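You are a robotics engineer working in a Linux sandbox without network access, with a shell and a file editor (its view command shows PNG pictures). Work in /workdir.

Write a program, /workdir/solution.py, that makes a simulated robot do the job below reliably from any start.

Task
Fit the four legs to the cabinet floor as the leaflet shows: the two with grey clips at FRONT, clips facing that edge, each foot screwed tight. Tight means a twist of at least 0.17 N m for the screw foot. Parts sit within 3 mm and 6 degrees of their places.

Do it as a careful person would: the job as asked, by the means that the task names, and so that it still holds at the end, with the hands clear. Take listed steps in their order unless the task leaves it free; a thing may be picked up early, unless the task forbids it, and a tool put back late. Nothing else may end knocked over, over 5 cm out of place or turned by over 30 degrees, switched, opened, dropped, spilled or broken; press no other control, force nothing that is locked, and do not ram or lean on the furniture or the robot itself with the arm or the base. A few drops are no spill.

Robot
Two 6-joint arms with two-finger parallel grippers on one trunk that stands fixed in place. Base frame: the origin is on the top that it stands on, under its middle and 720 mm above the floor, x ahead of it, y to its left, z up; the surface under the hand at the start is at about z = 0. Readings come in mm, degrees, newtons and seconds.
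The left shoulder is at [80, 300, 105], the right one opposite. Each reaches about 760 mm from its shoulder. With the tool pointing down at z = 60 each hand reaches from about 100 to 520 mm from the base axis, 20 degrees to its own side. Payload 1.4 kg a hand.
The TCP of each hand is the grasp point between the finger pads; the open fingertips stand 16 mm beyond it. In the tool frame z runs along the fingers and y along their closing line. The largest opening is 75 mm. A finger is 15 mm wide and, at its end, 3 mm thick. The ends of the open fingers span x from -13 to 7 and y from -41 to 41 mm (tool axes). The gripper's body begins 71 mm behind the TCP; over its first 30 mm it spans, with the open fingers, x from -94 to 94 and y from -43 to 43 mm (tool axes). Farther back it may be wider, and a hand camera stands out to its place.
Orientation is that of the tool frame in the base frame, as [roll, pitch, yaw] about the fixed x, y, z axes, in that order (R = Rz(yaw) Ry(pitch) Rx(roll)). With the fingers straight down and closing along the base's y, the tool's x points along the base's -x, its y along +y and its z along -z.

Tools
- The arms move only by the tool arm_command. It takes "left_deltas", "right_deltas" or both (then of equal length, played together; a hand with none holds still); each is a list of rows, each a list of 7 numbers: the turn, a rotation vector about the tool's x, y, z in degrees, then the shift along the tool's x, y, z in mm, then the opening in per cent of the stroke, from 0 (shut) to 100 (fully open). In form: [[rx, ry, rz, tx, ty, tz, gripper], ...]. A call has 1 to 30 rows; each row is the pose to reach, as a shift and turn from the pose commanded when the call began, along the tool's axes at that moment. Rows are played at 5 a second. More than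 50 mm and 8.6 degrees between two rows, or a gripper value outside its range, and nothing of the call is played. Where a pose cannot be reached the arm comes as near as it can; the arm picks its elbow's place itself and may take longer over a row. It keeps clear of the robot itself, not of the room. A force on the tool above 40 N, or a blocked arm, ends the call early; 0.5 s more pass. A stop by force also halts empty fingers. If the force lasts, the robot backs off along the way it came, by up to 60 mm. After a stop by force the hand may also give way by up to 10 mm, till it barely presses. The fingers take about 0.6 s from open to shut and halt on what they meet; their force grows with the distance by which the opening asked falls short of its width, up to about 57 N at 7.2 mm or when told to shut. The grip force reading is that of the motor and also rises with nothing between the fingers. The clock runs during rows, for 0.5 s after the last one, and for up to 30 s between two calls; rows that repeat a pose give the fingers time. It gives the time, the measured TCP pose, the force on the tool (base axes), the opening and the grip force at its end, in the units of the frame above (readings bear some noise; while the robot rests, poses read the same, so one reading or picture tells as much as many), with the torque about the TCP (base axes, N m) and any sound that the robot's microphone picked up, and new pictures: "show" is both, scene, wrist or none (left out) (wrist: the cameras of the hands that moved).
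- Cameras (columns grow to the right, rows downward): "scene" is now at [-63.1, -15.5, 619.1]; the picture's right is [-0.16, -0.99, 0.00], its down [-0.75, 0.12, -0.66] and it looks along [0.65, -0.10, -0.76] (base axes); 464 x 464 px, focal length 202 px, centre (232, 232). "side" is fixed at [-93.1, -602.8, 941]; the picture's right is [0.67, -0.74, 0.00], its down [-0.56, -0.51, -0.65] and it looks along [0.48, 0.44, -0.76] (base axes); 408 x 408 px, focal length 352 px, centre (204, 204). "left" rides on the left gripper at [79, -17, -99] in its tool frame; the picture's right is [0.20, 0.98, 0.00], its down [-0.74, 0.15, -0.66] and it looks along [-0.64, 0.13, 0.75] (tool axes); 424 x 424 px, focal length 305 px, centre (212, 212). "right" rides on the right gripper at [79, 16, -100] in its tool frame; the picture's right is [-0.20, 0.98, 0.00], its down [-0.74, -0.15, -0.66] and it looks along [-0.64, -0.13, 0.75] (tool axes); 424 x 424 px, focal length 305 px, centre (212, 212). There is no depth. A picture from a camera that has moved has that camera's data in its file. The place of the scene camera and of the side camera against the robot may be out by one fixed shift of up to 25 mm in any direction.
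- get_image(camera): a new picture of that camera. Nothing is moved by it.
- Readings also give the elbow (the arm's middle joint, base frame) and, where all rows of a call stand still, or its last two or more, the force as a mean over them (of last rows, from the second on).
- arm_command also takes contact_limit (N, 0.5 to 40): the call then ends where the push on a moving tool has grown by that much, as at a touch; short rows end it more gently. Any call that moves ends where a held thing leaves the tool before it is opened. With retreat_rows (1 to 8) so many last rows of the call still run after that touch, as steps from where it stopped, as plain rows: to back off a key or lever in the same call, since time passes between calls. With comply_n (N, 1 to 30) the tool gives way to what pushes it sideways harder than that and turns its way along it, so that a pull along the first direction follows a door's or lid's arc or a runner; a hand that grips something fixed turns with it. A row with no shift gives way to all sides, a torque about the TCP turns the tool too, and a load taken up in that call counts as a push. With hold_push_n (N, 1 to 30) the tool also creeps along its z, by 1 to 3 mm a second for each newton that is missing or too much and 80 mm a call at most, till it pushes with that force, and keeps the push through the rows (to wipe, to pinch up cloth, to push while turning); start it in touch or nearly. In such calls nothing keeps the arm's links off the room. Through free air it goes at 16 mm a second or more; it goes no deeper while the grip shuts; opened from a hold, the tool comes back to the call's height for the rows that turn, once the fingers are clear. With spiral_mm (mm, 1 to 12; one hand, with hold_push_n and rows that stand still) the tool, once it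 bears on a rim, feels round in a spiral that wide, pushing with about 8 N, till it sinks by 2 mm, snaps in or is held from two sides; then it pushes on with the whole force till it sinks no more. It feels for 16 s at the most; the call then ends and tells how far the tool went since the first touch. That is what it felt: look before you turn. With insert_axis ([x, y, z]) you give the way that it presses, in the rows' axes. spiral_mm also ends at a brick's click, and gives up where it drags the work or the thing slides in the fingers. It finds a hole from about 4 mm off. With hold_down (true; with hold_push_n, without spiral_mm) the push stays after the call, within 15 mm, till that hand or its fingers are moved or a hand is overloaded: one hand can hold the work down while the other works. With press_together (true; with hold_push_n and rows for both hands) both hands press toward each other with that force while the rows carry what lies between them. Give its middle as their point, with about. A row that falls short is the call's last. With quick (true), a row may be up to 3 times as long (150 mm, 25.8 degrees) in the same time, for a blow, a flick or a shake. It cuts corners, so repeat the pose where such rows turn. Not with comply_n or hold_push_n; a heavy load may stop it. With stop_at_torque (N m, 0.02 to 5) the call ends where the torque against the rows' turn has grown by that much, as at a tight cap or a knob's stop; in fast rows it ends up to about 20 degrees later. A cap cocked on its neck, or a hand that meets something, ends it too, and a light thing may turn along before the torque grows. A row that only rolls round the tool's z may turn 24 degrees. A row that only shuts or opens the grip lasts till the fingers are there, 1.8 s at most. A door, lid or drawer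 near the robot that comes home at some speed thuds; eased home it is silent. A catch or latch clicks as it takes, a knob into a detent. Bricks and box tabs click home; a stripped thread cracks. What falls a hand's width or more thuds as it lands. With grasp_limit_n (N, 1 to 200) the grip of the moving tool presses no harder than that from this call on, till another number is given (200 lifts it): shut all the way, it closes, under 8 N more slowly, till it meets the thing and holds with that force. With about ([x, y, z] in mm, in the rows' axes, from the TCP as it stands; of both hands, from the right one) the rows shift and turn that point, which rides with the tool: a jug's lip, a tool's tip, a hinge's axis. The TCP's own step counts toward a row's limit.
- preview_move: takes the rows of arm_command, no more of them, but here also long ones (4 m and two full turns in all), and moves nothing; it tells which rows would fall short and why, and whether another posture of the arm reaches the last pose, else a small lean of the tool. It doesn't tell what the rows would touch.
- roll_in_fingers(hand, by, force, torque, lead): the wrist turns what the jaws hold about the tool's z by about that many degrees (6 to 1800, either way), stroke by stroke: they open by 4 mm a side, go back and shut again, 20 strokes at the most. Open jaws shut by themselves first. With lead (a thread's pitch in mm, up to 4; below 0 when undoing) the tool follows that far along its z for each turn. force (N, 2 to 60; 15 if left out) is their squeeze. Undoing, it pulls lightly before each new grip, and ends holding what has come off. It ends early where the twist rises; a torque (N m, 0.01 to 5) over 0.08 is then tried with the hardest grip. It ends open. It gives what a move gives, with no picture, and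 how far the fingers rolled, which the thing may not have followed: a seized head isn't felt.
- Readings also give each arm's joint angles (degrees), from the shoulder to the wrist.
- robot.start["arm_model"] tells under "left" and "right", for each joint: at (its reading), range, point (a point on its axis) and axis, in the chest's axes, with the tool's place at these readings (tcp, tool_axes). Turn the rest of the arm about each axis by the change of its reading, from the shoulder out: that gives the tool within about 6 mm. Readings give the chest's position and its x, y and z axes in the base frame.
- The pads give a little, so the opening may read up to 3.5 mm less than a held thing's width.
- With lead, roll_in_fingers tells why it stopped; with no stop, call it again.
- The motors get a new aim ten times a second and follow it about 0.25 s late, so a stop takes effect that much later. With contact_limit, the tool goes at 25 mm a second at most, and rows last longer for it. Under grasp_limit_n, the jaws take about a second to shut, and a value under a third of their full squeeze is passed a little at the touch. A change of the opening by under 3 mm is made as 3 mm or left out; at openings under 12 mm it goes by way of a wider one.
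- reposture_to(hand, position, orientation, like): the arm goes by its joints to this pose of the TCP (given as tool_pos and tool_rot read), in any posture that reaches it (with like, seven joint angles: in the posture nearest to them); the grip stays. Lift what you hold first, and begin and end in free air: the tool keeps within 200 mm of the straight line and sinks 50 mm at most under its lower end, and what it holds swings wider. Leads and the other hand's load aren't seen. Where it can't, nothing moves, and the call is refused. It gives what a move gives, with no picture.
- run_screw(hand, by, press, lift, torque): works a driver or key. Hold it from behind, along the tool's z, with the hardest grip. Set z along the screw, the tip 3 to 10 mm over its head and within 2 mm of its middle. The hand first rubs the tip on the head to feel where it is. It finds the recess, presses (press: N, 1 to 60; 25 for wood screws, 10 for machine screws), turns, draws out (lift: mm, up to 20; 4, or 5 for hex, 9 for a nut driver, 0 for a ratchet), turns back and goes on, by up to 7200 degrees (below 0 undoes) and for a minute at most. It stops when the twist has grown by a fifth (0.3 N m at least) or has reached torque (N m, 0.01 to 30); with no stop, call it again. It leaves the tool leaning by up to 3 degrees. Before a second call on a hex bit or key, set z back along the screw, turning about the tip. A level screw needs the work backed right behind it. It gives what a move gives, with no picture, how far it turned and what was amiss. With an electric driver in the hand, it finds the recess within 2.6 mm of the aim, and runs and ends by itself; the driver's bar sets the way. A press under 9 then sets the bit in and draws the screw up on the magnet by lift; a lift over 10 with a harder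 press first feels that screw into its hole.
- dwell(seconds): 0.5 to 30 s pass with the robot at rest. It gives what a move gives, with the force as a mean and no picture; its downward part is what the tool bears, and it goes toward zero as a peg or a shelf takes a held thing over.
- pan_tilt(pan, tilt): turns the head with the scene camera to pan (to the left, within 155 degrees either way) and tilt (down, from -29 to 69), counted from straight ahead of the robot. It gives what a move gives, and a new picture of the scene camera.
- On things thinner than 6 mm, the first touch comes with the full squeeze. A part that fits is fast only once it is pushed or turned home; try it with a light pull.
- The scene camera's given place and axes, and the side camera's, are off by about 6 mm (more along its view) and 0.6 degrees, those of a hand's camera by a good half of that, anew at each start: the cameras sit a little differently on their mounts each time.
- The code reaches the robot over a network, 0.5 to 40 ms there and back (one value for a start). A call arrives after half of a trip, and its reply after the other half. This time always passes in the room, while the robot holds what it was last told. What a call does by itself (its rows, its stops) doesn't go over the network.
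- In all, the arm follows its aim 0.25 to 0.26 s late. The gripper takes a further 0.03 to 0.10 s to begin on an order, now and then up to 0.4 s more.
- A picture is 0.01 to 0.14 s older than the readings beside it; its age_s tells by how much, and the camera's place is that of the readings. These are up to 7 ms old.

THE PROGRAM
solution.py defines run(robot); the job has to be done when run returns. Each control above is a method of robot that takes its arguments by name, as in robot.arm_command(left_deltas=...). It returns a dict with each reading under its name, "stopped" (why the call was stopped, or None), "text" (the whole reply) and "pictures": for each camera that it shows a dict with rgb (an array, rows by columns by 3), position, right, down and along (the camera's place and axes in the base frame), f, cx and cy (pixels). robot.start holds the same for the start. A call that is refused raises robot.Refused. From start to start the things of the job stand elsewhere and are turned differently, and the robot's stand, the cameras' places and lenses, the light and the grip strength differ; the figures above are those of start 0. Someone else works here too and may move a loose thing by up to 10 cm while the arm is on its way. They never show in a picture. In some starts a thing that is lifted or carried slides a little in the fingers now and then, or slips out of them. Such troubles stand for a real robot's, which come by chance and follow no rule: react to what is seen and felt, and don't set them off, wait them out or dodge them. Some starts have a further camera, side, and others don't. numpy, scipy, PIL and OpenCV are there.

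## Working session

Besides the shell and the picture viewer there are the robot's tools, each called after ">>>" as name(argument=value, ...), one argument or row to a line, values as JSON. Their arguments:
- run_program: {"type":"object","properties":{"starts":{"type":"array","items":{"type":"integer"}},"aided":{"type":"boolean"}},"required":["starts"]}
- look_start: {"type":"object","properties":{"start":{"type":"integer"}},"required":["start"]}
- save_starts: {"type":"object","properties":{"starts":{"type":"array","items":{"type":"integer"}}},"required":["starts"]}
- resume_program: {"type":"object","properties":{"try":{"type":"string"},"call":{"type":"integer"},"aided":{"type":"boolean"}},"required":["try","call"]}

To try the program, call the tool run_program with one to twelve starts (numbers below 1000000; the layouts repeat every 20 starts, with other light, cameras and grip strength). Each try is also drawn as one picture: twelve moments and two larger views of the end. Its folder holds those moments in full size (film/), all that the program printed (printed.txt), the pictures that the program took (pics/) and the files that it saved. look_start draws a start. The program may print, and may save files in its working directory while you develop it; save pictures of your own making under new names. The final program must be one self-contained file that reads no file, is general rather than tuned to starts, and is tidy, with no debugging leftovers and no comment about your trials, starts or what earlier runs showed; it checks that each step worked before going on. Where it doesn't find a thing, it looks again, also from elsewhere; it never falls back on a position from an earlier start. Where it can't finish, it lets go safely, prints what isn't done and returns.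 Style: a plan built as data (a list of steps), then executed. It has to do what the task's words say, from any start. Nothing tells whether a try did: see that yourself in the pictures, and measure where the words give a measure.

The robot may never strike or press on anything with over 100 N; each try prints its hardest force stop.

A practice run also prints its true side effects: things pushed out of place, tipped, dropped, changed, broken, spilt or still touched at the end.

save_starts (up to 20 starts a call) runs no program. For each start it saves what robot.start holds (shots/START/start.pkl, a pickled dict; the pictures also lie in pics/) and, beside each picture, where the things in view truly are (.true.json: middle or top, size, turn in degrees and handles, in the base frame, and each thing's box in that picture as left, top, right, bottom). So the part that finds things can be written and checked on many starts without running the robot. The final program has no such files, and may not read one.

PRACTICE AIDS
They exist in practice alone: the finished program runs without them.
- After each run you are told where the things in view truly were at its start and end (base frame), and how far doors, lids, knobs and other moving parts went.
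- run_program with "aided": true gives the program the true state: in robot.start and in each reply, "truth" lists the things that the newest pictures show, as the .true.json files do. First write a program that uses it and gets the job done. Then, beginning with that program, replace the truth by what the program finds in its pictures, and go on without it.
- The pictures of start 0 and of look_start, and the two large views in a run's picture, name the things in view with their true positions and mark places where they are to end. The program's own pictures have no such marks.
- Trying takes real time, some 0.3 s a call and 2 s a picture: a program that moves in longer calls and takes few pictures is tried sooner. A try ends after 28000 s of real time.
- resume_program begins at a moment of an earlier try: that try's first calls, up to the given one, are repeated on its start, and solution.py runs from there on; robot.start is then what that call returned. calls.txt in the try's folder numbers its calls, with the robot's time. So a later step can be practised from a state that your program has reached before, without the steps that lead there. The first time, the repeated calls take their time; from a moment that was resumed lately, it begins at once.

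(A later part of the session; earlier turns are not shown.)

```bash
cd /workdir && wc -l src/*.py && cat src/a_geometry.py src/b_vision.py
```

```text
  265 src/a_geometry.py
  425 src/b_vision.py
   85 src/c_arm.py
  279 src/d_motion.py
  156 src/e_grasps.py
  470 src/f_job.py
 1680 total
"""Fits four legs and their screw feet to a cabinet floor, in the order of the leaflet.

Lengths are in mm, angles in degrees, poses are 4 x 4 matrices (or stacks of them). The arms'
readings are some degrees out, so each arm first measures its own errors against the panel with
its hand camera. Every part is then found by fitting its outline to pictures. A part that slips
out of the fingers is searched for and set upright again, in as many grasps as that takes.
"""
from collections import Counter, namedtuple
from contextlib import suppress
from dataclasses import dataclass
from itertools import product

import cv2
import numpy as np
from scipy.linalg import block_diag
from scipy.ndimage import map_coordinates
from scipy.optimize import least_squares
from scipy.spatial.transform import Rotation

# ---------------------------------------------------------------------------- poses

X, Y, Z = np.eye(3)


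def rotation(vector):
    """The matrix of a rotation vector."""
    vector = np.radians(vector)
    angle = np.linalg.norm(vector, axis=-1)[..., None, None]
    cross = vector[..., [[0, 2, 1], [2, 0, 0], [1, 0, 0]]] * [[0, -1, 1], [1, 0, -1], [-1, 1, 0]]
    return np.eye(3) + np.sinc(angle / np.pi) * cross + np.sinc(angle / 2 / np.pi) ** 2 / 2 * cross @ cross


def turn_of(frame):
    """The rotation vector of a pose or a matrix."""
    turns = Rotation.from_matrix(frame[..., :3, :3].reshape(-1, 3, 3)).as_rotvec()
    return np.degrees(turns).reshape(*frame.shape[:-2], 3)


def pose(position=(0, 0, 0), axes=np.eye(3)):
    result = np.zeros(np.broadcast_shapes(np.shape(position)[:-1], axes.shape[:-2]) + (4, 4))
    result[..., :3, :3], result[..., :3, 3], result[..., 3, 3] = axes, position, 1
    return result


def turned(angle, axis=Z):
    return pose(axes=rotation(np.multiply.outer(angle, axis)))


def nudge(step):
    """The pose for a rotation vector followed by a shift."""
    return pose(step[..., 3:], rotation(step[..., :3]))


def inverse(frame):
    axes = frame[..., :3, :3].swapaxes(-1, -2)
    return pose(-(axes @ frame[..., :3, 3:])[..., 0], axes)


def step_between(first, second):
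    """The turn and shift, in the axes of the first pose, that lead to the second."""
    change = inverse(first) @ second
    return np.concatenate([turn_of(change), change[..., :3, 3]], -1)


def carry(frame, points):
    """Points given in a frame, in the axes that the frame itself is given in."""
    shift = frame[:3, 3] if frame.ndim == 2 else frame[..., None, :3, 3]
    return np.asarray(points, float) @ frame[..., :3, :3].swapaxes(-1, -2) + shift


def raised(frame, height):
    return pose(np.multiply.outer(height, Z)) @ frame


def drawn_back(frame, distance):
    return frame @ pose(np.multiply.outer(distance, -Z))


def heading_of(vector):
    return np.degrees(np.arctan2(vector[..., 1], vector[..., 0]))


def tilt_of(frame):
    return np.degrees(np.arccos(np.clip(frame[..., 2, 2], -1, 1)))


def wrapped(angle, period=360):
    return (angle + period / 2) % period - period / 2


def hand_pose(position, heading, lean):
    """Fingers down, the camera looking toward heading, the fingertips leaning that way too."""
    return pose(position) @ turned(heading) @ turned(180 - np.asarray(lean), Y)


def length(vectors):
    return np.linalg.norm(vectors, axis=-1)


def unit(vectors):
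    return vectors / (length(vectors)[..., None] + 1e-9)


def lattice(*values):
    """All combinations of the values, one in each row."""
    return np.stack(np.meshgrid(*values, indexing="ij"), -1).reshape(-1, len(values)).astype(float)


# ---------------------------------------------------------------------------- shapes of the kit

BOARD_TOP, PANEL_TOP, SOCKET_TOP = 12.0, 30.0, 51.0
PANEL_HALF = (120.0, 132.0)          # the panel's x runs from its FRONT edge to its back
SOCKETS = {"front left": (-75, 90), "front right": (-75, -90), "rear left": (75, 90), "rear right": (75, -90)}
LEG_LENGTH, PEG_LENGTH, FOOT_LENGTH, HEAD_MIDDLE = 90.0, 18.0, 42.7, 35.5
STEM_LENGTH, PLAIN_STEM, PITCH = 20.0, 8.0, 3.0     # the stem drops PLAIN_STEM deep before its thread bites
END_FOR_END = pose(LEG_LENGTH * Z) @ turned(180, X)
KIT = {"clip leg": 2, "plain leg": 2, "foot": 4}

BACKGROUND, DARK, GREY, HIDDEN = range(4)
Mark = namedtuple("Mark", "corners solid outside_brighter")     # a flat polygon on top of a solid
Shape = namedtuple("Shape", "solids marks")


class Solid:
    """A convex piece. Its corners outline it; the box or upright cylinder round them keeps the arms off."""

    def __init__(self, corners, tone=DARK, is_round=False, ripple=0.0):
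        self.corners, self.tone, self.is_round, self.ripple = corners, tone, is_round, ripple
        self.middle = (corners.max(0) + corners.min(0)) / 2
        self.half = (corners.max(0) - corners.min(0)) / 2

    def distance(self, points):
        x, y, z = np.moveaxis(abs(points - self.middle) - self.half, -1, 0)
        if self.is_round:
            x, y = np.hypot(x + self.half[0], y + self.half[1]) - self.half[0], -1e3
        outside = np.sqrt(np.maximum(x, 0) ** 2 + np.maximum(y, 0) ** 2 + np.maximum(z, 0) ** 2)
        return outside + np.minimum(np.maximum(np.maximum(x, y), z), 0)


def ring(radius, z, middle=(0, 0), count=32):
    angle = np.arange(count) * 2 * np.pi / count
    return np.c_[middle[0] + radius * np.cos(angle), middle[1] + radius * np.sin(angle), np.full(count, z)]


def drum(*profile, middle=(0, 0), **looks):
    """A round solid from (radius, height) pairs."""
    return Solid(np.vstack([ring(radius, z, middle) for radius, z in profile]), is_round=True, **looks)


def block(half_x, half_y, zs, middle=(0, 0), **looks):
    return Solid(lattice((-half_x, half_x), (-half_y, half_y), zs) + [*middle, 0], **looks)


def panel_shape():
    solids, marks = [], []
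    for x, y in SOCKETS.values():
        for dx, dy in ((26, 0), (-26, 0), (0, 26), (0, -26)):
            marks.append(Mark(ring(3.4, 33.9, (x + dx, y + dy), 16), len(solids), -1))
        solids.append(drum((32.9, PANEL_TOP), (32.9, 32.4), middle=(x, y)))
        marks.append(Mark(block(13.45, 13.45, [SOCKET_TOP], (x, y)).corners, len(solids), 1))
        solids.append(block(17.1, 17.1, (33, SOCKET_TOP), (x, y)))
    return Shape(solids, marks)


def leg_shape(tube_bottom, *more):
    tube = drum((15.9, tube_bottom), (15.9, LEG_LENGTH))
    shoulder = drum((18.7, PEG_LENGTH), (18.7, 21), (16, 23))
    bore, rim = Mark(ring(11.25, LEG_LENGTH - 0.8), 0, 1), Mark(ring(15.9, LEG_LENGTH), 0, -1)
    return Shape([tube, shoulder, block(13, 13, (0, PEG_LENGTH)), *more], [bore, rim])


def foot_shape():
    head = drum((25.4, 30), (25.4, 41.2), ripple=0.8)
    pad = drum((21.5, 41.2), (21.5, FOOT_LENGTH))
    cone, collar = drum((16, 23.5), (24, 30)), drum((15, STEM_LENGTH), (15, 23.5))
    stem = drum((8.5, 0), (10, 2), (10, STEM_LENGTH), ripple=0.3)
    rims = [Mark(ring(25.4, 41.2), 0, -1), Mark(ring(21.5, FOOT_LENGTH), 1, -1)]
    return Shape([head, pad, cone, collar, stem], rims)


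SHAPES = {
    "panel": panel_shape(),
    "plain leg": leg_shape(23),
    "clip leg": leg_shape(52, drum((15.9, 23), (15.9, 37)), drum((18.6, 37), (18.6, 52), tone=GREY),
                          block(1.9, 19.7, (32, 57.5), (-26.1, 0), tone=GREY)),
    "foot": foot_shape(),
}


def panel_border():
    """Points on the edge of the panel's top, and for each the way out of the panel."""
    points, outward = [], []
    for axis, side in product((0, 1), (-1, 1)):
        for along in np.arange(6 - PANEL_HALF[1 - axis], PANEL_HALF[1 - axis], 6):
            points.append(np.roll([side * PANEL_HALF[axis], along], axis))
            outward.append(np.roll([side, 0], axis))
    return np.c_[points, np.full(len(points), PANEL_TOP)], np.c_[outward, np.zeros(len(points))]


BORDER, BORDER_OUT = panel_border()


@dataclass(eq=False)
class Part:
    """A part's z runs up its axis from the end of its peg or stem; a clip faces along -x."""
    kind: str
    pose: np.ndarray

    @property
    def solids(self):
        return SHAPES[self.kind].solids

    @property
    def corners(self):
        return np.vstack([solid.corners for solid in self.solids])

    @property
    def core(self):
        """The middle of its bulk, in its own frame."""
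        return Z * {"panel": PANEL_TOP, "foot": 29.0}.get(self.kind, LEG_LENGTH / 2)

    @property
    def place(self):
        return carry(self.pose, self.core)

    def lowest(self, frames):
        """The height of its lowest corner in each of these poses."""
        return carry(frames, self.corners)[..., 2].min(-1)


# ---------------------------------------------------------------------------- shape of the gripper

STROKE = 75.0
# The corners of a finger that outline it for the hand camera: tool x, depth from the pad, tool z.
FINGER_OUTLINE = np.array([(-51.6, 2.33, -38.0), (-6.13, -0.24, 13.37), (6.85, 0.47, 15.89),
                           (6.85, 2.52, 15.89), (7.06, 7.44, -12.59), (7.22, 19.64, -42.0)])
FINGER_EDGES = [(0, 1, np.linspace(0.1, 0.93, 14)), (1, 2, np.linspace(0.2, 0.8, 4)),
                (3, 4, np.linspace(0.15, 0.85, 6)), (4, 5, np.linspace(0.1, 0.9, 12))]
FINGER_SECTIONS = [lattice((-7, 7), (0, 3), [16]), lattice((-28, 7), (0, 8), [-12]),
                   lattice((-70, 14), (0, 32), [-70])]
GRIPPER_BODY = lattice((-50, 22), (-90, 90), (-90, -61))
# Rows of balls that fill a finger: tool z, radius, first and last tool x, how many.
FINGER_ROWS = [(14.5, 1.5, -5.5, 5.5, 3), (7, 2.3, -11.5, 4.7, 3), (-2, 3.1, -17, 4, 4), (-12, 4, -24, 3, 4),
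               (-24, 7, -33, 1, 4), (-40, 11, -45, -2, 4), (-60, 17, -80, -2, 4)]
# Balls round the gripper's rail and motor, with some room to spare: tool x, y, z and radius.
BODY_BALLS = np.vstack([lattice((-80, -56, -32, -6), (-34, 0, 34), [-84], [20]),
                        lattice([-44], [0], (-112, -140), [40])])


def finger_solids(width):
    return [(np.vstack(FINGER_SECTIONS[i:i + 2]) + Y * width / 2) * [1, side, 1]
            for side in (-1, 1) for i in (0, 1)]


def finger_edges(width):
    """Points on the outlines of both fingers, with the way the outline runs at each."""
    points = np.array([FINGER_OUTLINE[a] * (1 - t) + FINGER_OUTLINE[b] * t
                       for a, b, spread in FINGER_EDGES for t in spread]) + Y * width / 2
    ways = np.array([FINGER_OUTLINE[b] - FINGER_OUTLINE[a] for a, b, spread in FINGER_EDGES for _ in spread])
    return np.vstack([points, points * [1, -1, 1]]), np.vstack([ways, ways * [-1, 1, -1]])


def finger_balls(width):
    return np.array([(x, side * (width / 2 + radius), z, radius) for side in (-1, 1)
                     for z, radius, first, last, count in FINGER_ROWS for x in np.linspace(first, last, count)])
# ---------------------------------------------------------------------------- pictures

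SHADE, BLUE = 0, 1     # channels: black plastic is darkest in one, white and grey stand out in the other
Edges = namedtuple("Edges", "points normals signs channels slack")


class Fit(namedtuple("Fit", "pose support count")):
    """A fitted pose. Of so many points of its outline, the share called support lies on edges."""

    @property
    def merit(self):
        """The number of points on edges, beyond those that chance puts there."""
        return (self.support - 0.3) * self.count


class View:
    """A picture with the pose of its camera and, for a hand camera, of the gripper in it."""

    def __init__(self, picture, camera=None, tool=None, width=None, white=None):
        self.rgb = picture["rgb"].astype(np.float32)
        self.focal = picture["f"]
        self.centre = np.array([picture["cx"], picture["cy"]]) - 0.5
        self.size = np.array(self.rgb.shape[1::-1])
        self.camera = camera_pose(picture) if camera is None else camera
        self.to_camera = inverse(self.camera)
        gain = 200 / max(np.percentile(self.rgb[..., 1], 95), 60)
        self.channels = [cv2.GaussianBlur(self.rgb @ np.float32(mix) * gain, (0, 0), 0.6)
                         for mix in ((0.4, 0.7, -0.1), (0, 0.2, 0.8))]
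        self.white = white
        self.body = self.mask([] if tool is None else [carry(tool, GRIPPER_BODY)])
        fingers = [] if tool is None else [carry(tool, solid) for solid in finger_solids(width)]
        self.gripper = self.body | self.mask(fingers)

    def local(self, points):
        return carry(self.to_camera, points)

    def pixels(self, local):
        return self.centre + self.focal * local[..., :2] / np.maximum(local[..., 2:], 1)

    def project(self, points):
        return self.pixels(self.local(points))

    def scale(self, points):
        """Pixels to the mm at these points."""
        return self.focal / np.maximum(self.local(points)[..., 2], 40)

    def inside(self, pixels, margin=5):
        return ((pixels > margin) & (pixels < self.size - 1 - margin)).all(-1)

    def lookup(self, image, pixels):
        index = np.clip(np.rint(pixels), 0, self.size - 1).astype(int)
        return image[index[..., 1], index[..., 0]]

    def sees(self, points):
        local = self.local(points)
        pixels = self.pixels(local)
        return (local[..., 2] > 40) & self.inside(pixels) & ~self.lookup(self.gripper, pixels)

    def paint(self, image, corners, value):
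        local = self.local(corners)
        if local[:, 2].min() > 15:
            fill(image, self.pixels(local), value)

    def mask(self, solids, margin=3):
        image = np.zeros(self.rgb.shape[:2], np.uint8)
        for corners in solids:
            self.paint(image, corners, 1)
        return cv2.dilate(image, np.ones((2 * margin + 1,) * 2, np.uint8)) > 0

    def evidence(self, known):
        """Near 1 on black plastic that nothing known explains, less on grey, -1 on wood, green and white."""
        colour = cv2.GaussianBlur(self.rgb, (0, 0), 0.8) / np.float32(self.white)
        light = colour.mean(-1)
        blueness = (colour[..., 2] - colour[..., 1]) / (light + 0.1)
        neutral = (blueness + 0.17 - 0.11 * light) / 0.035
        value = np.clip(np.minimum(neutral, np.interp(light, (0.28, 0.4, 0.62, 0.78), (1, 0.4, 0.3, -1))), -1, 1)
        explained = self.mask([carry(part.pose, solid.corners) for part in known for solid in part.solids], 2)
        return np.where(explained | self.gripper, 0, value).astype(np.float32)

    def find_edges(self, pixels, normals, signs, channels, reach):
        """Offset along each normal of the likeliest edge, and a weight for its contrast."""
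        steps = np.arange(-reach - 1.5, reach + 1.51, 0.5)
        spots = (pixels[:, None, None] + steps[:, None, None] * normals[:, None, None]
                 + np.array([-1, 0, 1])[:, None] * (normals[:, ::-1] * [1, -1])[:, None, None])
        profile = np.zeros(spots.shape[:2])
        for index, image in enumerate(self.channels):
            chosen = spots[channels == index]
< truncated lines 361-431 >
..., free & (tones[outer] == tone), sign, channel, solid.ripple
        for mark in SHAPES[self.part.kind].marks:
            corners = carry(frame, mark.corners)
            lit = mark.outside_brighter > 0 or tilt_of(frame) < 30
            if lit and unit(view.camera[:3, 3] - corners[0]) @ frame[:3, 2] > 0.2:
                points, normals = outline(view, corners)
                inner, outer = self.owners(points, normals, -2, 1.5)
                shown = (inner == mark.solid) & (outer == mark.solid)
                yield points, normals, shown, mark.outside_brighter, SHADE, self.part.solids[mark.solid].ripple
        if self.part.kind == "panel":
            points, outward = carry(frame, BORDER), BORDER_OUT @ frame[:3, :3].T
            pixels = view.project(points)
            normals = unit(view.project(points + np.cross(outward, frame[:3, 2])) - pixels)[:, ::-1] * [1, -1]
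            normals *= np.sign(((view.project(points + outward) - pixels) * normals).sum(1))[:, None]
            free = (np.array(self.owners(points, normals, -5, 0, 5)) == self.nothing).all(0)
            yield points, normals, free & (view.local(points)[:, 2] > 30), -1, BLUE, 0

    def edges(self):
        """The part's edges that should show as a step in brightness."""
        found = []
        for points, normals, shown, sign, channel, ripple in self.stretches():
            shown = shown & self.view.inside(self.view.project(points))
            found.append((points[shown], normals[shown], np.full(shown.sum(), sign),
                          np.full(shown.sum(), channel), 1 + ripple * self.view.scale(points[shown])))
        return Edges(*[np.concatenate(column) for column in zip(*found)])


def rough_step(view, edges, pivot, spread):
    """The small move about pivot that puts an outline best on the steps in the picture."""
    chosen = np.flatnonzero(edges.signs != 0)
    chosen = chosen[::max(1, len(chosen) // 120)]
    if len(chosen) < 12:
        return np.zeros(6)
    points, normals = carry(inverse(pivot), edges.points[chosen]), edges.normals[chosen]
    random = np.random.default_rng(0)
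    steps = random.normal(size=(2500, 6)) * spread * 1.3
    for gap, scatter in ((6, 0.3), (4, 0.15), (3, 0.07), (2, 0)):
        pixels = view.pixels(carry(view.to_camera @ pivot @ nudge(steps), points))
        blurred = np.dstack([cv2.GaussianBlur(image, (0, 0), gap / 2) for image in view.channels])
        contrast = view.lookup(blurred, pixels + gap * normals) - view.lookup(blurred, pixels - gap * normals)
        contrast = contrast[:, np.arange(len(chosen)), edges.channels[chosen]] * edges.signs[chosen]
        seen = view.inside(pixels) & ~view.lookup(view.body, pixels)
        score = (np.tanh(contrast / 40) * seen).mean(1) - 0.004 * ((steps / spread) ** 2).sum(1)
        best = steps[np.argsort(-score)[:30]]
        steps = np.vstack([best, np.repeat(best, 30, 0) + random.normal(size=(900, 6)) * spread * scatter])
    return best[0]


def edge_misses(sketch, pivot, step, shift, reach):
    """For each edge point: how far off it is found, its weight and slack, and its slopes by step and by shift."""
    view, edges = sketch.view, sketch.edges()
    pixels = view.project(edges.points)
    offset, weight = view.find_edges(pixels + shift, edges.normals, edges.signs, edges.channels, reach)
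    moves = pivot @ nudge(step + np.eye(6) * 0.01) @ inverse(pivot @ nudge(step))
    slopes = ((view.project(carry(moves, edges.points)) - pixels) * edges.normals).sum(-1).T / 0.01
    return offset, weight, edges.slack, slopes, edges.normals


def fit_part(views, part, others, spread, pivot=None, held=False, search=False):
    """Fits a part's pose to its edges. spread: how far it may have turned and shifted about pivot.

    As the camera's poses never quite agree, each of several pictures may shift a little too.
    """
    pivot = pose(part.place) if pivot is None else pivot
    relative = inverse(pivot) @ part.pose
    spreads = np.r_[spread, np.full(2 * len(views), 0.35 if len(views) > 1 else 0.001)]
    starts = [(np.zeros(6), (3, 3, 2.5)), (np.zeros(6), (7, 5, 3, 2.5, 2.5))]
    if search:
        edges = Sketch(views[0], part, part.pose, others, held).edges()
        starts.append((rough_step(views[0], edges, pivot, spreads[:6]), (7, 5, 3, 2.5, 2.5)))
    fits = [Fit(part.pose, 0.0, 0)]
    for step, reaches in starts:
        values = np.r_[step, np.zeros(2 * len(views))]
        for reach in reaches:
            frame = pivot @ nudge(values[:6]) @ relative
            sketches = [Sketch(view, part, frame, others, held) for view in views]
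            *columns, normals = zip(*[edge_misses(sketch, pivot, values[:6], shift, reach)
                                      for sketch, shift in zip(sketches, values[6:].reshape(-1, 2))])
            offset, weight, slack, slopes = map(np.concatenate, columns)
            slopes, change = np.c_[slopes, block_diag(*normals)], np.zeros(len(values))
            for _ in range(5):
                miss = (offset - slopes @ change) / slack
                trust = weight / slack ** 2 / (1 + (miss * 4 / reach) ** 2)
                change = np.linalg.solve(slopes.T @ (slopes * trust[:, None]) + np.diag(spreads ** -2),
                                         slopes.T @ (offset * trust) - values / spreads ** 2)
            values = values + change
        if len(miss) >= 20:
            support = np.mean((abs(miss) < 1) * np.minimum(2 * weight, 1))
            fits.append(Fit(pivot @ nudge(values[:6]) @ relative, support, len(miss)))
    return best_fit(fits)


def best_fit(fits):
    return max(fits, key=lambda fit: fit.merit)


def spun_fits(views, part, others, spread, step):
    """The fits of a part that start from each further step of a turn about its axis."""
    others = [other for other in others if other is not part]
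    return [fit_part(views, Part(part.kind, frame), others, spread)
            for frame in part.pose @ turned(np.arange(step, 360, step))]


def fit_mount(views, mount):
    """The camera's place on the gripper, from the open fingers' outlines; also the root of its information."""
    spread, step = np.array([0.2, 0.2, 0.2, 2.2, 2.2, 4.0]), np.zeros(6)
    points, ways = finger_edges(STROKE)
    for reach in (22, 18, 14, 10, 7, 5, 3, 3):
        information, pull = np.diag(spread ** -2), -step / spread ** 2
        to_camera = inverse(mount @ nudge(step))
        shifted = inverse(mount @ nudge(step + np.eye(6) * 0.01))
        for view in views:
            pixels = view.pixels(carry(to_camera, points))
            normals = unit(view.pixels(carry(to_camera, points + 0.01 * ways)) - pixels)[:, ::-1] * [1, -1]
            offset, weight = view.find_edges(pixels, normals, np.ones(len(pixels)),
                                             np.full(len(pixels), SHADE), reach)
            weight *= view.inside(pixels) / (1 + (offset * 4 / reach) ** 2) * 6 / len(views)
            slopes = ((view.pixels(carry(shifted, points)) - pixels) * normals).sum(-1).T / 0.01
            information = information + slopes.T @ (slopes * weight[:, None])
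            pull = pull + slopes.T @ (offset * weight)
        step = step + np.linalg.solve(information, pull)
    return mount @ nudge(step), np.linalg.cholesky(information).T


# ---------------------------------------------------------------------------- searching


def find_panel(view):
    """The panel in a picture from afar: a white rectangle with four black sockets. Returns pose, score."""
    cell, reach = 3.0, 62
    xs, ys = np.arange(-100, 850, cell), np.arange(-650, 650, cell)
    pixels = view.project(lattice(xs, ys, [34])).reshape(len(xs), len(ys), 2).astype(np.float32)
    plan = cv2.remap(view.channels[BLUE], pixels[..., 0], pixels[..., 1], cv2.INTER_LINEAR, borderValue=90)
    offsets = np.arange(-reach, reach + 1) * cell
    patch = lattice(offsets, offsets, [0]).reshape(len(offsets), len(offsets), 3)
    best = (-1.0, None)
    for heading in np.arange(-90, 90, 3.0):
        local = abs(carry(turned(-heading), patch)[..., :2])
        template = np.where((local < PANEL_HALF).all(-1), 1.0, 0.4)
        template[length(local - SOCKETS["rear left"]) < 33] = 0
        mask = (local < np.add(PANEL_HALF, 15)).all(-1)
        template = ((template - template[mask].mean()) * mask).astype(np.float32)
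        mask = mask.astype(np.float32)
        total, squares = (cv2.matchTemplate(image, mask, cv2.TM_CCORR) for image in (plan, plan ** 2))
        scatter = np.sqrt(np.maximum(squares - total ** 2 / mask.sum(), 100 * mask.sum()))
        score = cv2.matchTemplate(plan, template, cv2.TM_CCORR) / scatter / np.linalg.norm(template)
        _, peak, _, (column, row) = cv2.minMaxLoc(score)
        if peak > best[0]:
            best = peak, pose((xs[row + reach], ys[column + reach], 0)) @ turned(heading)
    return best[1], best[0]


def panel_colours(view, panel, xs, ys):
    """The colours that a view shows on a patch of the panel's top."""
    points = carry(panel.pose, lattice(xs, ys, [PANEL_TOP]))
    return view.lookup(view.rgb, view.project(points[view.sees(points)]))


def ink_near_edge(views, panel, side):
    """How much print shows between the two sockets along one of the panel's long edges."""
    amounts = []
    for view in views:
        light = panel_colours(view, panel, side * np.arange(85, 115), np.arange(-32, 33)).sum(-1)
        if len(light) > 1500:
            amounts.append(1 - np.percentile(light, 4) / np.median(light))
    return np.median(amounts) if amounts else 0.0


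def find_spots(views, known, middle, count):
    """Points near middle where the views agree on a part-sized patch of plastic that nothing known explains."""
    offsets = np.arange(-280, 281, 7)
    points = lattice(middle[0] + offsets, middle[1] + offsets, np.arange(10, 100, 9))
    total, sightings = np.zeros(len(points)), np.zeros(len(points))
    for view in views:
        evidence, scale = view.evidence(known), view.scale(middle)
        patches = (cv2.GaussianBlur(evidence, (0, 0), 7 * scale)
                   - np.maximum(cv2.GaussianBlur(evidence, (0, 0), 45 * scale), 0))
        seen = view.sees(points)
        total[seen] += view.lookup(patches, view.project(points[seen]))
        sightings += seen
    score, spots = total / (sightings + 1) * (sightings > 1), []
    while len(spots) < count and score.max() > 0.15:
        spots.append(points[score.argmax()])
        score[length((points - spots[-1]) * [1, 1, 0.5]) < 40] = 0
    return spots


def covered(views, evidence, part, frames):
    """For each pose, the area of plastic that the part's silhouette covers, less that of other things.

    A clip may shine as brightly as those, so whatever it covers never counts against a pose.
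    """
    total = np.zeros(len(frames))
    for view, values in zip(views, evidence):
        pixels = [view.project(carry(frames, solid.corners)) for solid in part.solids]
        every = np.concatenate(pixels, 1)
        lows = np.clip(every.min(1), 0, view.size).astype(int)
        highs = np.clip(every.max(1) + 2, 0, view.size).astype(int)
        area = view.scale(part.place) ** -2
        for index, (low, high) in enumerate(zip(lows, highs)):
            window = values[low[1]:high[1], low[0]:high[0]]
            if window.size:
                tones = np.full(window.shape, BACKGROUND, np.uint8)
                for solid, corners in zip(part.solids, pixels):
                    fill(tones, corners[index] - low, solid.tone)
                total[index] += window[(tones == DARK) | ((tones == GREY) & (window > 0))].sum() * area
    return total


def match_silhouette(views, known, part, starts, spread, chains, floor):
    """Poses above a floor that cover the plastic well, best first, each climbed to from one of the best starts."""
    def afloat(frames):
        return raised(frames, np.maximum(floor - part.lowest(frames), 0))

    evidence = [view.evidence(known) for view in views]
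    random, starts = np.random.default_rng(0), afloat(starts)
    frames = starts[np.argsort(-covered(views, evidence, part, starts))[:chains]]
    for share in np.geomspace(1, 0.1, 10):
        steps = random.normal(size=(20, 1, 6)) * spread * share
        steps[0] = 0
        pivots = pose(carry(frames, [part.core])[:, 0])
        trials = afloat(pivots @ nudge(steps) @ inverse(pivots) @ frames)
        scores = covered(views, evidence, part, trials.reshape(-1, 4, 4)).reshape(trials.shape[:2])
        frames = trials[scores.argmax(0), np.arange(len(frames))]
    return frames[np.argsort(-scores.max(0))]


def filled_share(views, part, others):
    """How much of the part's tube or head shows plastic, in the view where that is least."""
    shares = []
    for view in views:
        values = view.evidence([other for other in others if other is not part])
        clip = view.mask([carry(part.pose, solid.corners) for solid in part.solids if solid.tone == GREY], 0)
        values = np.where(clip, 0, values)[view.mask([carry(part.pose, part.solids[0].corners)], 0)]
        if np.count_nonzero(values) > max(150, 0.3 * len(values)):
            shares.append(np.mean(values[values != 0] > 0))
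    return min(shares, default=0.0)


def band_contrast(views, part):
    """How many times brighter a leg's middle is than its tube, as it is where a clip's grey band or plate shows."""
    contrasts = []
    for view in views:
        facing = 17 * unit(carry(inverse(part.pose), view.camera[:3, 3]) * [1, 1, 0])
        lines = [carry(part.pose, facing + np.outer(heights, Z)) for heights in (range(40, 50), range(60, 86))]
        band, tube = (view.project(line[view.sees(line)]) for line in lines)
        if len(band) == 10 and len(tube) > 10 and length(band[0] - band[-1]) > 3:
            band, tube = (view.lookup(view.channels[BLUE], pixels) + 10 for pixels in (band, tube))
            contrasts.append(np.median(band) / np.percentile(tube, 30))
    return np.median(contrasts) if contrasts else np.nan


def roughness(views, part, others):
    """How much the brightness changes along a leg's upper tube."""
    changes = []
    for view in views:
        facing = heading_of(carry(inverse(part.pose), view.camera[:3, 3]))
        lines = carry(part.pose @ turned(facing + np.arange(-45, 46, 15)), lattice([16], [0], range(61, 84, 2)))
        pixels = view.project(lines)
        shown = view.sees(lines) & (view.lookup(Sketch(view, part, part.pose, others, False).owner, pixels) == 0)
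        light = np.log(view.lookup(view.channels[SHADE], pixels).clip(0) + 15)
        changes.extend(abs(light[:, 2:] - light[:, :-2])[shown[:, 2:] & shown[:, :-2]])
    return np.mean(changes) if len(changes) > 30 else np.nan


def is_reversed(views, part, others):
    """Whether a leg's pose puts the smooth tube where the shoulder and peg show, whose outline is much the same."""
    return roughness(views, part, others) > roughness(views, Part(part.kind, part.pose @ END_FOR_END), others)
```

```bash
cd /workdir && cat src/c_arm.py src/d_motion.py
```

```text
# ---------------------------------------------------------------------------- kinematics

JOINTS = [0, 1, 3, 4, 5, 6]      # the readings list a seventh joint that this arm lacks
ERROR_SPREAD = np.array([3.0] * 6 + [0.6, 0.6, 2.0, 20.0, 20.0, 5.0])    # joint zeros, then the base
NO_ERRORS = np.zeros(12)


def read_pose(reading, hand):
    roll, pitch, yaw = reading[hand + "_tool_rot"]
    return pose(reading[hand + "_tool_pos"]) @ turned(yaw, Z) @ turned(pitch, Y) @ turned(roll, X)


class Linkage:
    """An arm's kinematics, with the errors that lie between its readings and the true poses."""

    def __init__(self, start, hand):
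        model = start["arm_model"][hand]
        chest = pose(start["chest position"], np.array(start["chest axes"]).T)
        self.hand = hand
        self.rest = np.array(model["at"])[JOINTS]
        self.low, self.high = np.array(model["range"])[JOINTS].T
        self.points = carry(chest, np.array(model["point"])[JOINTS])
        self.axes = unit(np.array(model["axis"])[JOINTS] @ chest[:3, :3].T)
        self.tool = chest @ pose(model["tcp"], rotation(turn_of(np.array(model["tool_axes"]).T)))
        self.errors = NO_ERRORS
        self.mount = inverse(read_pose(start, hand)) @ camera_pose(start["pictures"][hand])

    @property
    def base(self):
        return self.points[0] + self.errors[9:]

    def angles(self, reading):
        return np.array(reading[self.hand + "_joint angles"])[JOINTS]

    def forward(self, angles, errors=None):
        """The tool's pose, and the axis and a point of each joint."""
        errors = self.errors if errors is None else errors
        turns = rotation((angles + errors[:6] - self.rest)[..., None] * self.axes)
        joints = pose(self.points - (turns @ self.points[..., None])[..., 0], turns)
        links = [pose(self.points[0]) @ nudge(errors[6:]) @ pose(-self.points[0])]
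        for index in range(6):
            links.append(links[-1] @ joints[..., index, :, :])
        links = np.stack(links[1:], -3)
        axes = (links[..., :3, :3] @ self.axes[..., None])[..., 0]
        points = (links[..., :3, :3] @ self.points[..., None])[..., 0] + links[..., :3, 3]
        return links[..., -1, :, :] @ self.tool, axes, points

    def true_pose(self, reading, errors=None):
        angles = self.angles(reading)
        bent, straight = self.forward(angles, errors)[0], self.forward(angles, NO_ERRORS)[0]
        return bent @ inverse(straight) @ read_pose(reading, self.hand)

    def solve(self, targets):
        """Joint readings for true poses, and how far they stay from the limits (below 0: out of reach)."""
        goals = targets.reshape(-1, 4, 4)
        angles = np.tile(self.rest, (len(goals), 1))
        swing = heading_of(carry(goals, [(-44, 0, -166)])[:, 0] - self.base)
        angles[:, 0] += wrapped(swing - heading_of(self.tool[:3, 3] - self.points[0])) * self.axes[0, 2]
        angles[:, 5] += wrapped(heading_of(goals[:, :3, 1]) - heading_of(self.tool[:3, 1]) - swing) * self.axes[5, 2]
        active = np.arange(len(goals))
        for _ in range(20):
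            frames, axes, points = self.forward(angles[active])
            turn = np.degrees(np.cross(frames[:, :3, :3], goals[active, :3, :3], axis=1).sum(-1) / 2)
            miss = np.c_[turn * 3, goals[active, :3, 3] - frames[:, :3, 3]]
            slopes = np.concatenate([axes * 3, np.radians(np.cross(axes, frames[:, None, :3, 3] - points))], -1)
            change = np.linalg.solve(slopes @ slopes.swapaxes(1, 2) + 0.02 * np.eye(6), slopes @ miss[..., None])
            change = change[..., 0] * 25 / np.maximum(abs(change).max(1), 25)
            angles[active] = np.clip(angles[active] + change, self.low - 40, self.high + 40)
            active = active[length(miss) > 0.05]
            if not len(active):
                break
        room = np.minimum(angles - self.low, self.high - angles).min(1)
        room[abs(self.forward(angles)[0] - goals).max((1, 2)) > 0.2] = -99
        return angles.reshape(*targets.shape[:-2], 6), room.reshape(targets.shape[:-2])

    def calibrate(self, sightings, mount, root):
        """Fits the errors and the camera's mount to sightings: (reading, true camera pose). Returns the misses."""
        def misses(values):
            seen = [step_between(self.true_pose(reading, values[:12]) @ mount @ nudge(values[12:]), camera)
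                    / [0.12, 0.12, 0.12, 0.6, 0.6, 0.6] for reading, camera in sightings]
            return np.concatenate(seen + [values[:12] / ERROR_SPREAD, root @ values[12:]])

        result = least_squares(misses, np.r_[self.errors, np.zeros(6)], loss="soft_l1", f_scale=2)
        self.errors, self.mount = result.x[:12], mount @ nudge(result.x[12:])
        return np.sqrt(np.mean(result.fun[:6 * len(sightings)].reshape(-1, 6) ** 2, axis=1))


# ---------------------------------------------------------------------------- the work area

AMPLE = 20.0          # more clearance than this counts for no more
SAFE_HEIGHT = 125.0   # above any part that may stand or lie where it isn't known to


class Mishap(Exception):
    """A step went wrong in a way that another attempt may mend."""


class Bench:
    """What is known of the work area: the panel on its board, the parts, and what the arms must keep off."""

    def __init__(self):
        self.panel = None
        self.board = np.eye(4)       # under the panel, its x away from the robot
        self.holders = []            # places on the board
        self.parts = []              # legs and feet whose places are known
        self.seated = {}             # those in their places, by (kind, socket)
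        self.astray = True           # whether some part's place is not known

    @property
    def known(self):
        return [self.panel, *self.parts]

    def seat(self, kind, socket):
        """Where a part comes to rest when it is put in; a foot then has yet to be screwed down."""
        height = SOCKET_TOP - PEG_LENGTH + (LEG_LENGTH - PLAIN_STEM) * (kind == "foot")
        return self.panel.pose @ pose((*SOCKETS[socket], height))

    def move_panel(self, frame):
        """Seated parts go with the panel, and the board does too where the move is more than their play."""
        change = frame @ inverse(self.panel.pose)
        far = length(frame[:3, 3] - self.panel.pose[:3, 3]) > 15
        for part in self.known if far else [self.panel, *self.seated.values()]:
            part.pose = change @ part.pose
        if far:
            self.board = change @ self.board

    def floors(self):
        """The flat tops that things can lie on, as (pose, solid)."""
        ys = [0] + [y for _, y in self.holders]
        low, high = min(ys) - 30, max(ys) + 30
        return [(np.eye(4), block(2000, 2000, (-200, 0))),
                (self.board, block(PANEL_HALF[0] + 13, (high - low) / 2, (-200, BOARD_TOP), (0, (high + low) / 2))),
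                (self.board, block(PANEL_HALF[0] + 13, PANEL_HALF[1] + 13, (-200, 24))),
                (self.panel.pose, block(*PANEL_HALF, (-200, PANEL_TOP)))]

    def ground(self, points):
        """The height of the floor under these points."""
        below = points * [1, 1, 0] - Z
        return np.max([(solid.distance(carry(inverse(frame), below)) < 0) * solid.corners[:, 2].max()
                       for frame, solid in self.floors()], axis=0)

    def floor_near(self, point):
        """A height that a part near this point cannot seem to lie under."""
        return self.ground(point + ring(25, 0, count=8)).min() - 3

    def things(self):
        holders = [(self.board, block(20, 20, (0, 26), place)) for place in self.holders]
        return holders + [(part.pose, solid) for part in self.known for solid in part.solids]

    def obstacles(self):
        """Floors and things, and a leaning wall behind the board for the leaflet and whatever else is there."""
        depth = max([180] + [carry(inverse(self.board), part.place)[0] + 45 for part in self.parts])
        wall = self.board @ pose((depth, 0, 0)) @ turned(19, Y), block(500, 2000, (-500, 1000), (500, 0))
        unknown = [(np.eye(4), block(2000, 2000, (-200, SAFE_HEIGHT)))] * self.astray
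        return self.floors() + self.things() + [wall] + unknown


def clearance(centres, radii, obstacles, ample=AMPLE):
    """The least gap between each set of balls and the obstacles."""
    flat, radii = centres.reshape(-1, 3), np.broadcast_to(radii, centres.shape[:-1]).ravel()
    gaps, bottoms = np.full(len(flat), ample), flat[:, 2] - radii - ample
    for frame, solid in obstacles:
        near = np.flatnonzero(bottoms < carry(frame, solid.corners)[:, 2].max())
        gaps[near] = np.minimum(gaps[near], solid.distance(carry(inverse(frame), flat[near])) - radii[near])
    return gaps.reshape(centres.shape[:-1]).min(-1)


# ---------------------------------------------------------------------------- moving

ROWS_PER_CALL, ROW_TURN, TRAVEL_PACE = 20, 6.0, 25.0
SLIDE = 24.0          # so far a load may slide in the fingers and yet be held
Load = namedtuple("Load", "part hold width")     # hold: the part's pose in the tool frame


class Arm:
    """One arm with its gripper and camera. All poses that it takes and gives are true ones."""

    def __init__(self, robot, hand, bench):
        self.robot, self.hand, self.bench = robot, hand, bench
        self.link = Linkage(robot.start, hand)
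        self.reading, self.aim = robot.start, read_pose(robot.start, hand)
        self.opening, self.load, self.white, self.other = STROKE, None, None, None
        self.dead_ends = []          # poses that it failed to get to or to grip at, in the present step

    @property
    def pose(self):
        return self.link.true_pose(self.reading)

    @property
    def angles(self):
        return self.link.angles(self.reading)

    @property
    def width(self):
        return self.reading[self.hand + "_width"]

    @property
    def twist(self):
        """The torque that resists a clockwise turn."""
        return self.reading[self.hand + "_moment"][2]

    def radial(self, point):
        return heading_of(point - self.link.base)

    # -- planning

    def balls(self, angles, width, load=None):
        """Centres and radii of balls that fill the hand, its load, the wrist and the forearm."""
        tool, _, joints = self.link.forward(angles)
        hand = [finger_balls(width), BODY_BALLS, [(*self.link.mount[:3, 3], 24)]]
        if load:
            corners = carry(load.hold, load.part.corners[::3])
            hand.append(np.c_[corners, np.ones(len(corners))])
        hand = np.vstack(hand)
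        forearm = [joints[..., 3:4, :] * (1 - t) + joints[..., 2:3, :] * t for t in (0.2, 0.4, 0.6)]
        centres = np.concatenate([carry(tool, hand[:, :3]), joints[..., 3:, :], *forearm], -2)
        return centres, np.r_[hand[:, 3], 48, 48, 42, 45, 45, 45]

    def obstacles(self):
        """Those of the bench, and the robot's mast, shoulders and other arm."""
        feet = [pose(arm.link.base * [1, 1, 0]) for arm in (self, self.other)]
        centres, radii = self.other.balls(self.other.angles, STROKE)
        robot = [((feet[0] + feet[1]) / 2, drum((60, 0), (60, 700), middle=(-60, 0))),
                 (np.eye(4), Solid(np.vstack([centres - radii[:, None], centres + radii[:, None]])))]
        for foot in feet:
            robot += [(foot, drum((68, 0), (68, 140))), (foot, block(50, 100, (0, 12), (-20, 0)))]
        return self.bench.obstacles() + robot

    def ease(self, targets, width, load=None):
        """For each pose the lesser of its clearance and its distance from the joints' limits."""
        ease = np.full(targets.shape[:-2], -99.0)
        chosen = targets[..., 2, 2] < -0.5
        for failed in self.dead_ends:
            chosen &= length(step_between(failed, targets)) > 12
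        if chosen.any():
            angles, room = self.link.solve(targets[chosen])
            reached = room > 4.5
            chosen[chosen] = reached
            if reached.any():
                gaps = clearance(*self.balls(angles[reached], width, load), self.obstacles())
                ease[chosen] = np.minimum(room[reached] - 3, gaps)
        return ease

    def stepped(self, waypoints, pace, turn):
        """Joint angles along straight lines between the waypoints, so many mm and degrees apart at most."""
        fine = np.vstack([np.linspace(a, b, 40) for a, b in zip(waypoints, waypoints[1:])])
        tools = self.link.forward(fine)[0]
        steps = step_between(tools[:-1], tools[1:])
        way = np.r_[0, np.cumsum(np.maximum(length(steps[:, :3]) / turn, length(steps[:, 3:]) / pace) + 1e-6)]
        marks = np.linspace(0, way[-1], int(way[-1]) + 2)[1:]
        return np.stack([np.interp(marks, way, column) for column in fine.T], -1)

    def route(self, goal):
        """Waypoints to the goal's joint angles: up as far as it takes to pass well clear, over and down."""
        ends = np.array([self.angles, goal])
        lifted = self.link.solve(raised(self.link.forward(ends)[0][:, None], np.array([0, 30, 60, 100, 150])))[0]
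        lifted = np.clip(lifted, self.link.low + 4, self.link.high - 4)
        obstacles, options, ample = self.obstacles(), [], AMPLE + SLIDE / 2 * bool(self.load)
        least = min(3, clearance(*self.balls(ends, self.width, self.load), obstacles).min() - 2)
        for up, down in product(*lifted):
            waypoints = [ends[0], up, down, goal]
            gaps = clearance(*self.balls(self.stepped(waypoints, 8, 3), self.width, self.load), obstacles, ample)
            if gaps.min() >= least:
                options.append((np.sum((ample - gaps) ** 2) / 30 + len(gaps), waypoints))
        if not options:
            raise Mishap(f"the {self.hand} arm has no clear way")
        return min(options, key=lambda option: option[0])[1]

    # -- acting

    def send(self, aims, show="none", **options):
        """Plays poses as the robot reads them. Returns why it stopped early, if it did."""
        rows = [[*map(float, step), self.opening / STROKE * 100] for step in step_between(self.aim, aims)]
        self.reading = self.robot.arm_command(**{self.hand + "_deltas": rows}, show=show, **options)
        stopped = self.reading["stopped"]
        self.aim = read_pose(self.reading, self.hand) if stopped else aims[-1]
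        if self.load:
            part = self.load.part
            part.pose = self.pose @ self.load.hold
            if self.width < self.load.width - 8:
                self.load, self.bench.astray = None, True
                raise Mishap(f"the {part.kind} slipped out of the {self.hand} hand")
        return stopped

    def follow(self, angles, in_touch=False, rest=1, show="none", **options):
        """Goes through joint angles, a row for each. In free air the arm's present sag is carried along."""
        if not in_touch:
            self.aim = read_pose(self.reading, self.hand)
        aims = self.link.forward(np.vstack([angles] + [angles[-1:]] * rest), NO_ERRORS)[0]
        *first, last = np.array_split(aims, -(-len(aims) // ROWS_PER_CALL))
        for chunk in first:
            stopped = self.send(chunk, **options)
            if stopped:
                return stopped
        return self.send(last, show, **options)

    def reach(self, targets):
        angles, room = self.link.solve(targets)
        if room.min() < 0:
            raise Mishap(f"the {self.hand} arm cannot reach so far")
        return angles

    def glide(self, target, pace=15.0, **options):
        """Goes straight to a pose. Returns why it stopped early, if it did."""
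        start = self.pose
        step = step_between(start, target)
        count = int(max(length(step[:3]) / ROW_TURN, length(step[3:]) / pace)) + 1
        return self.follow(self.reach(start @ nudge(np.linspace(0, step, count + 1)[1:])), **options)

    def settle(self, target, **options):
        """Takes out what the soft joints have left of the way to a pose."""
        if length(step_between(self.pose, target)) > 0.8:
            self.glide(target, **options)

    def travel(self, target, show="none"):
        self.dead_ends.append(target)
        stopped = self.follow(self.stepped(self.route(self.reach(target)), TRAVEL_PACE, ROW_TURN), show=show)
        if stopped or length(step_between(self.pose, target)) > 15:
            raise Mishap(f"the {self.hand} arm stopped short: {stopped}")
        self.dead_ends.pop()

    def grip(self, opening):
        self.opening = min(opening, STROKE)
        self.send(self.aim[None])

    def let_go(self, opening=STROKE):
        """Stops pressing, then opens."""
        self.glide(self.pose, in_touch=True, rest=0)
        self.load = None
        self.grip(opening)

    def park(self):
        side = np.sign(self.link.base[1])
        home = hand_pose((*(self.link.base[:2] + [205, 20 * side]), 240), 5 * side, 30)
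        if length(step_between(self.pose, home)) > 15:
            self.travel(home)

    # -- looking

    def view(self, reading=None):
        if reading is None:
            if self.hand not in self.reading["pictures"]:
                self.reading = {**self.reading, "pictures": self.robot.get_image(camera=self.hand)["pictures"]}
            reading = self.reading
        tool = self.link.true_pose(reading)
        return View(reading["pictures"][self.hand], tool @ self.link.mount, tool,
                    reading[self.hand + "_width"], self.white)

    def look_at(self, point, swing, lean, distance):
        """A view of a point from as near as can be to the given side, lean of the hand and distance."""
        changes = lattice(np.arange(-6, 7), np.arange(-4, 7), np.arange(-1, 7))
        swings, leans, distances = (changes * [15, 6, 25] + [swing, lean, distance]).T
        tools = hand_pose((0, 0, 0), self.radial(point) + swings, leans)
        cameras = tools @ self.link.mount
        sights = cameras[:, :3, :3] @ unit(np.array([0, -0.25, 1]))
        tools[:, :3, 3] = point - sights * distances[:, None] - cameras[:, :3, 3]
        rays = point - sights[:, None] * np.arange(55, 200, 12)[:, None]
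        hidden = 1 - np.maximum(clearance(rays, 0, self.bench.things()), 0) / AMPLE
        cost = length(changes) + 4 * hidden
        cost[self.ease(tools, self.width, self.load) < 6] = np.inf
        if cost.min() == np.inf:
            raise Mishap(f"the {self.hand} arm has no place to look from")
        self.travel(tools[cost.argmin()], show="wrist")
        return self.view()
```

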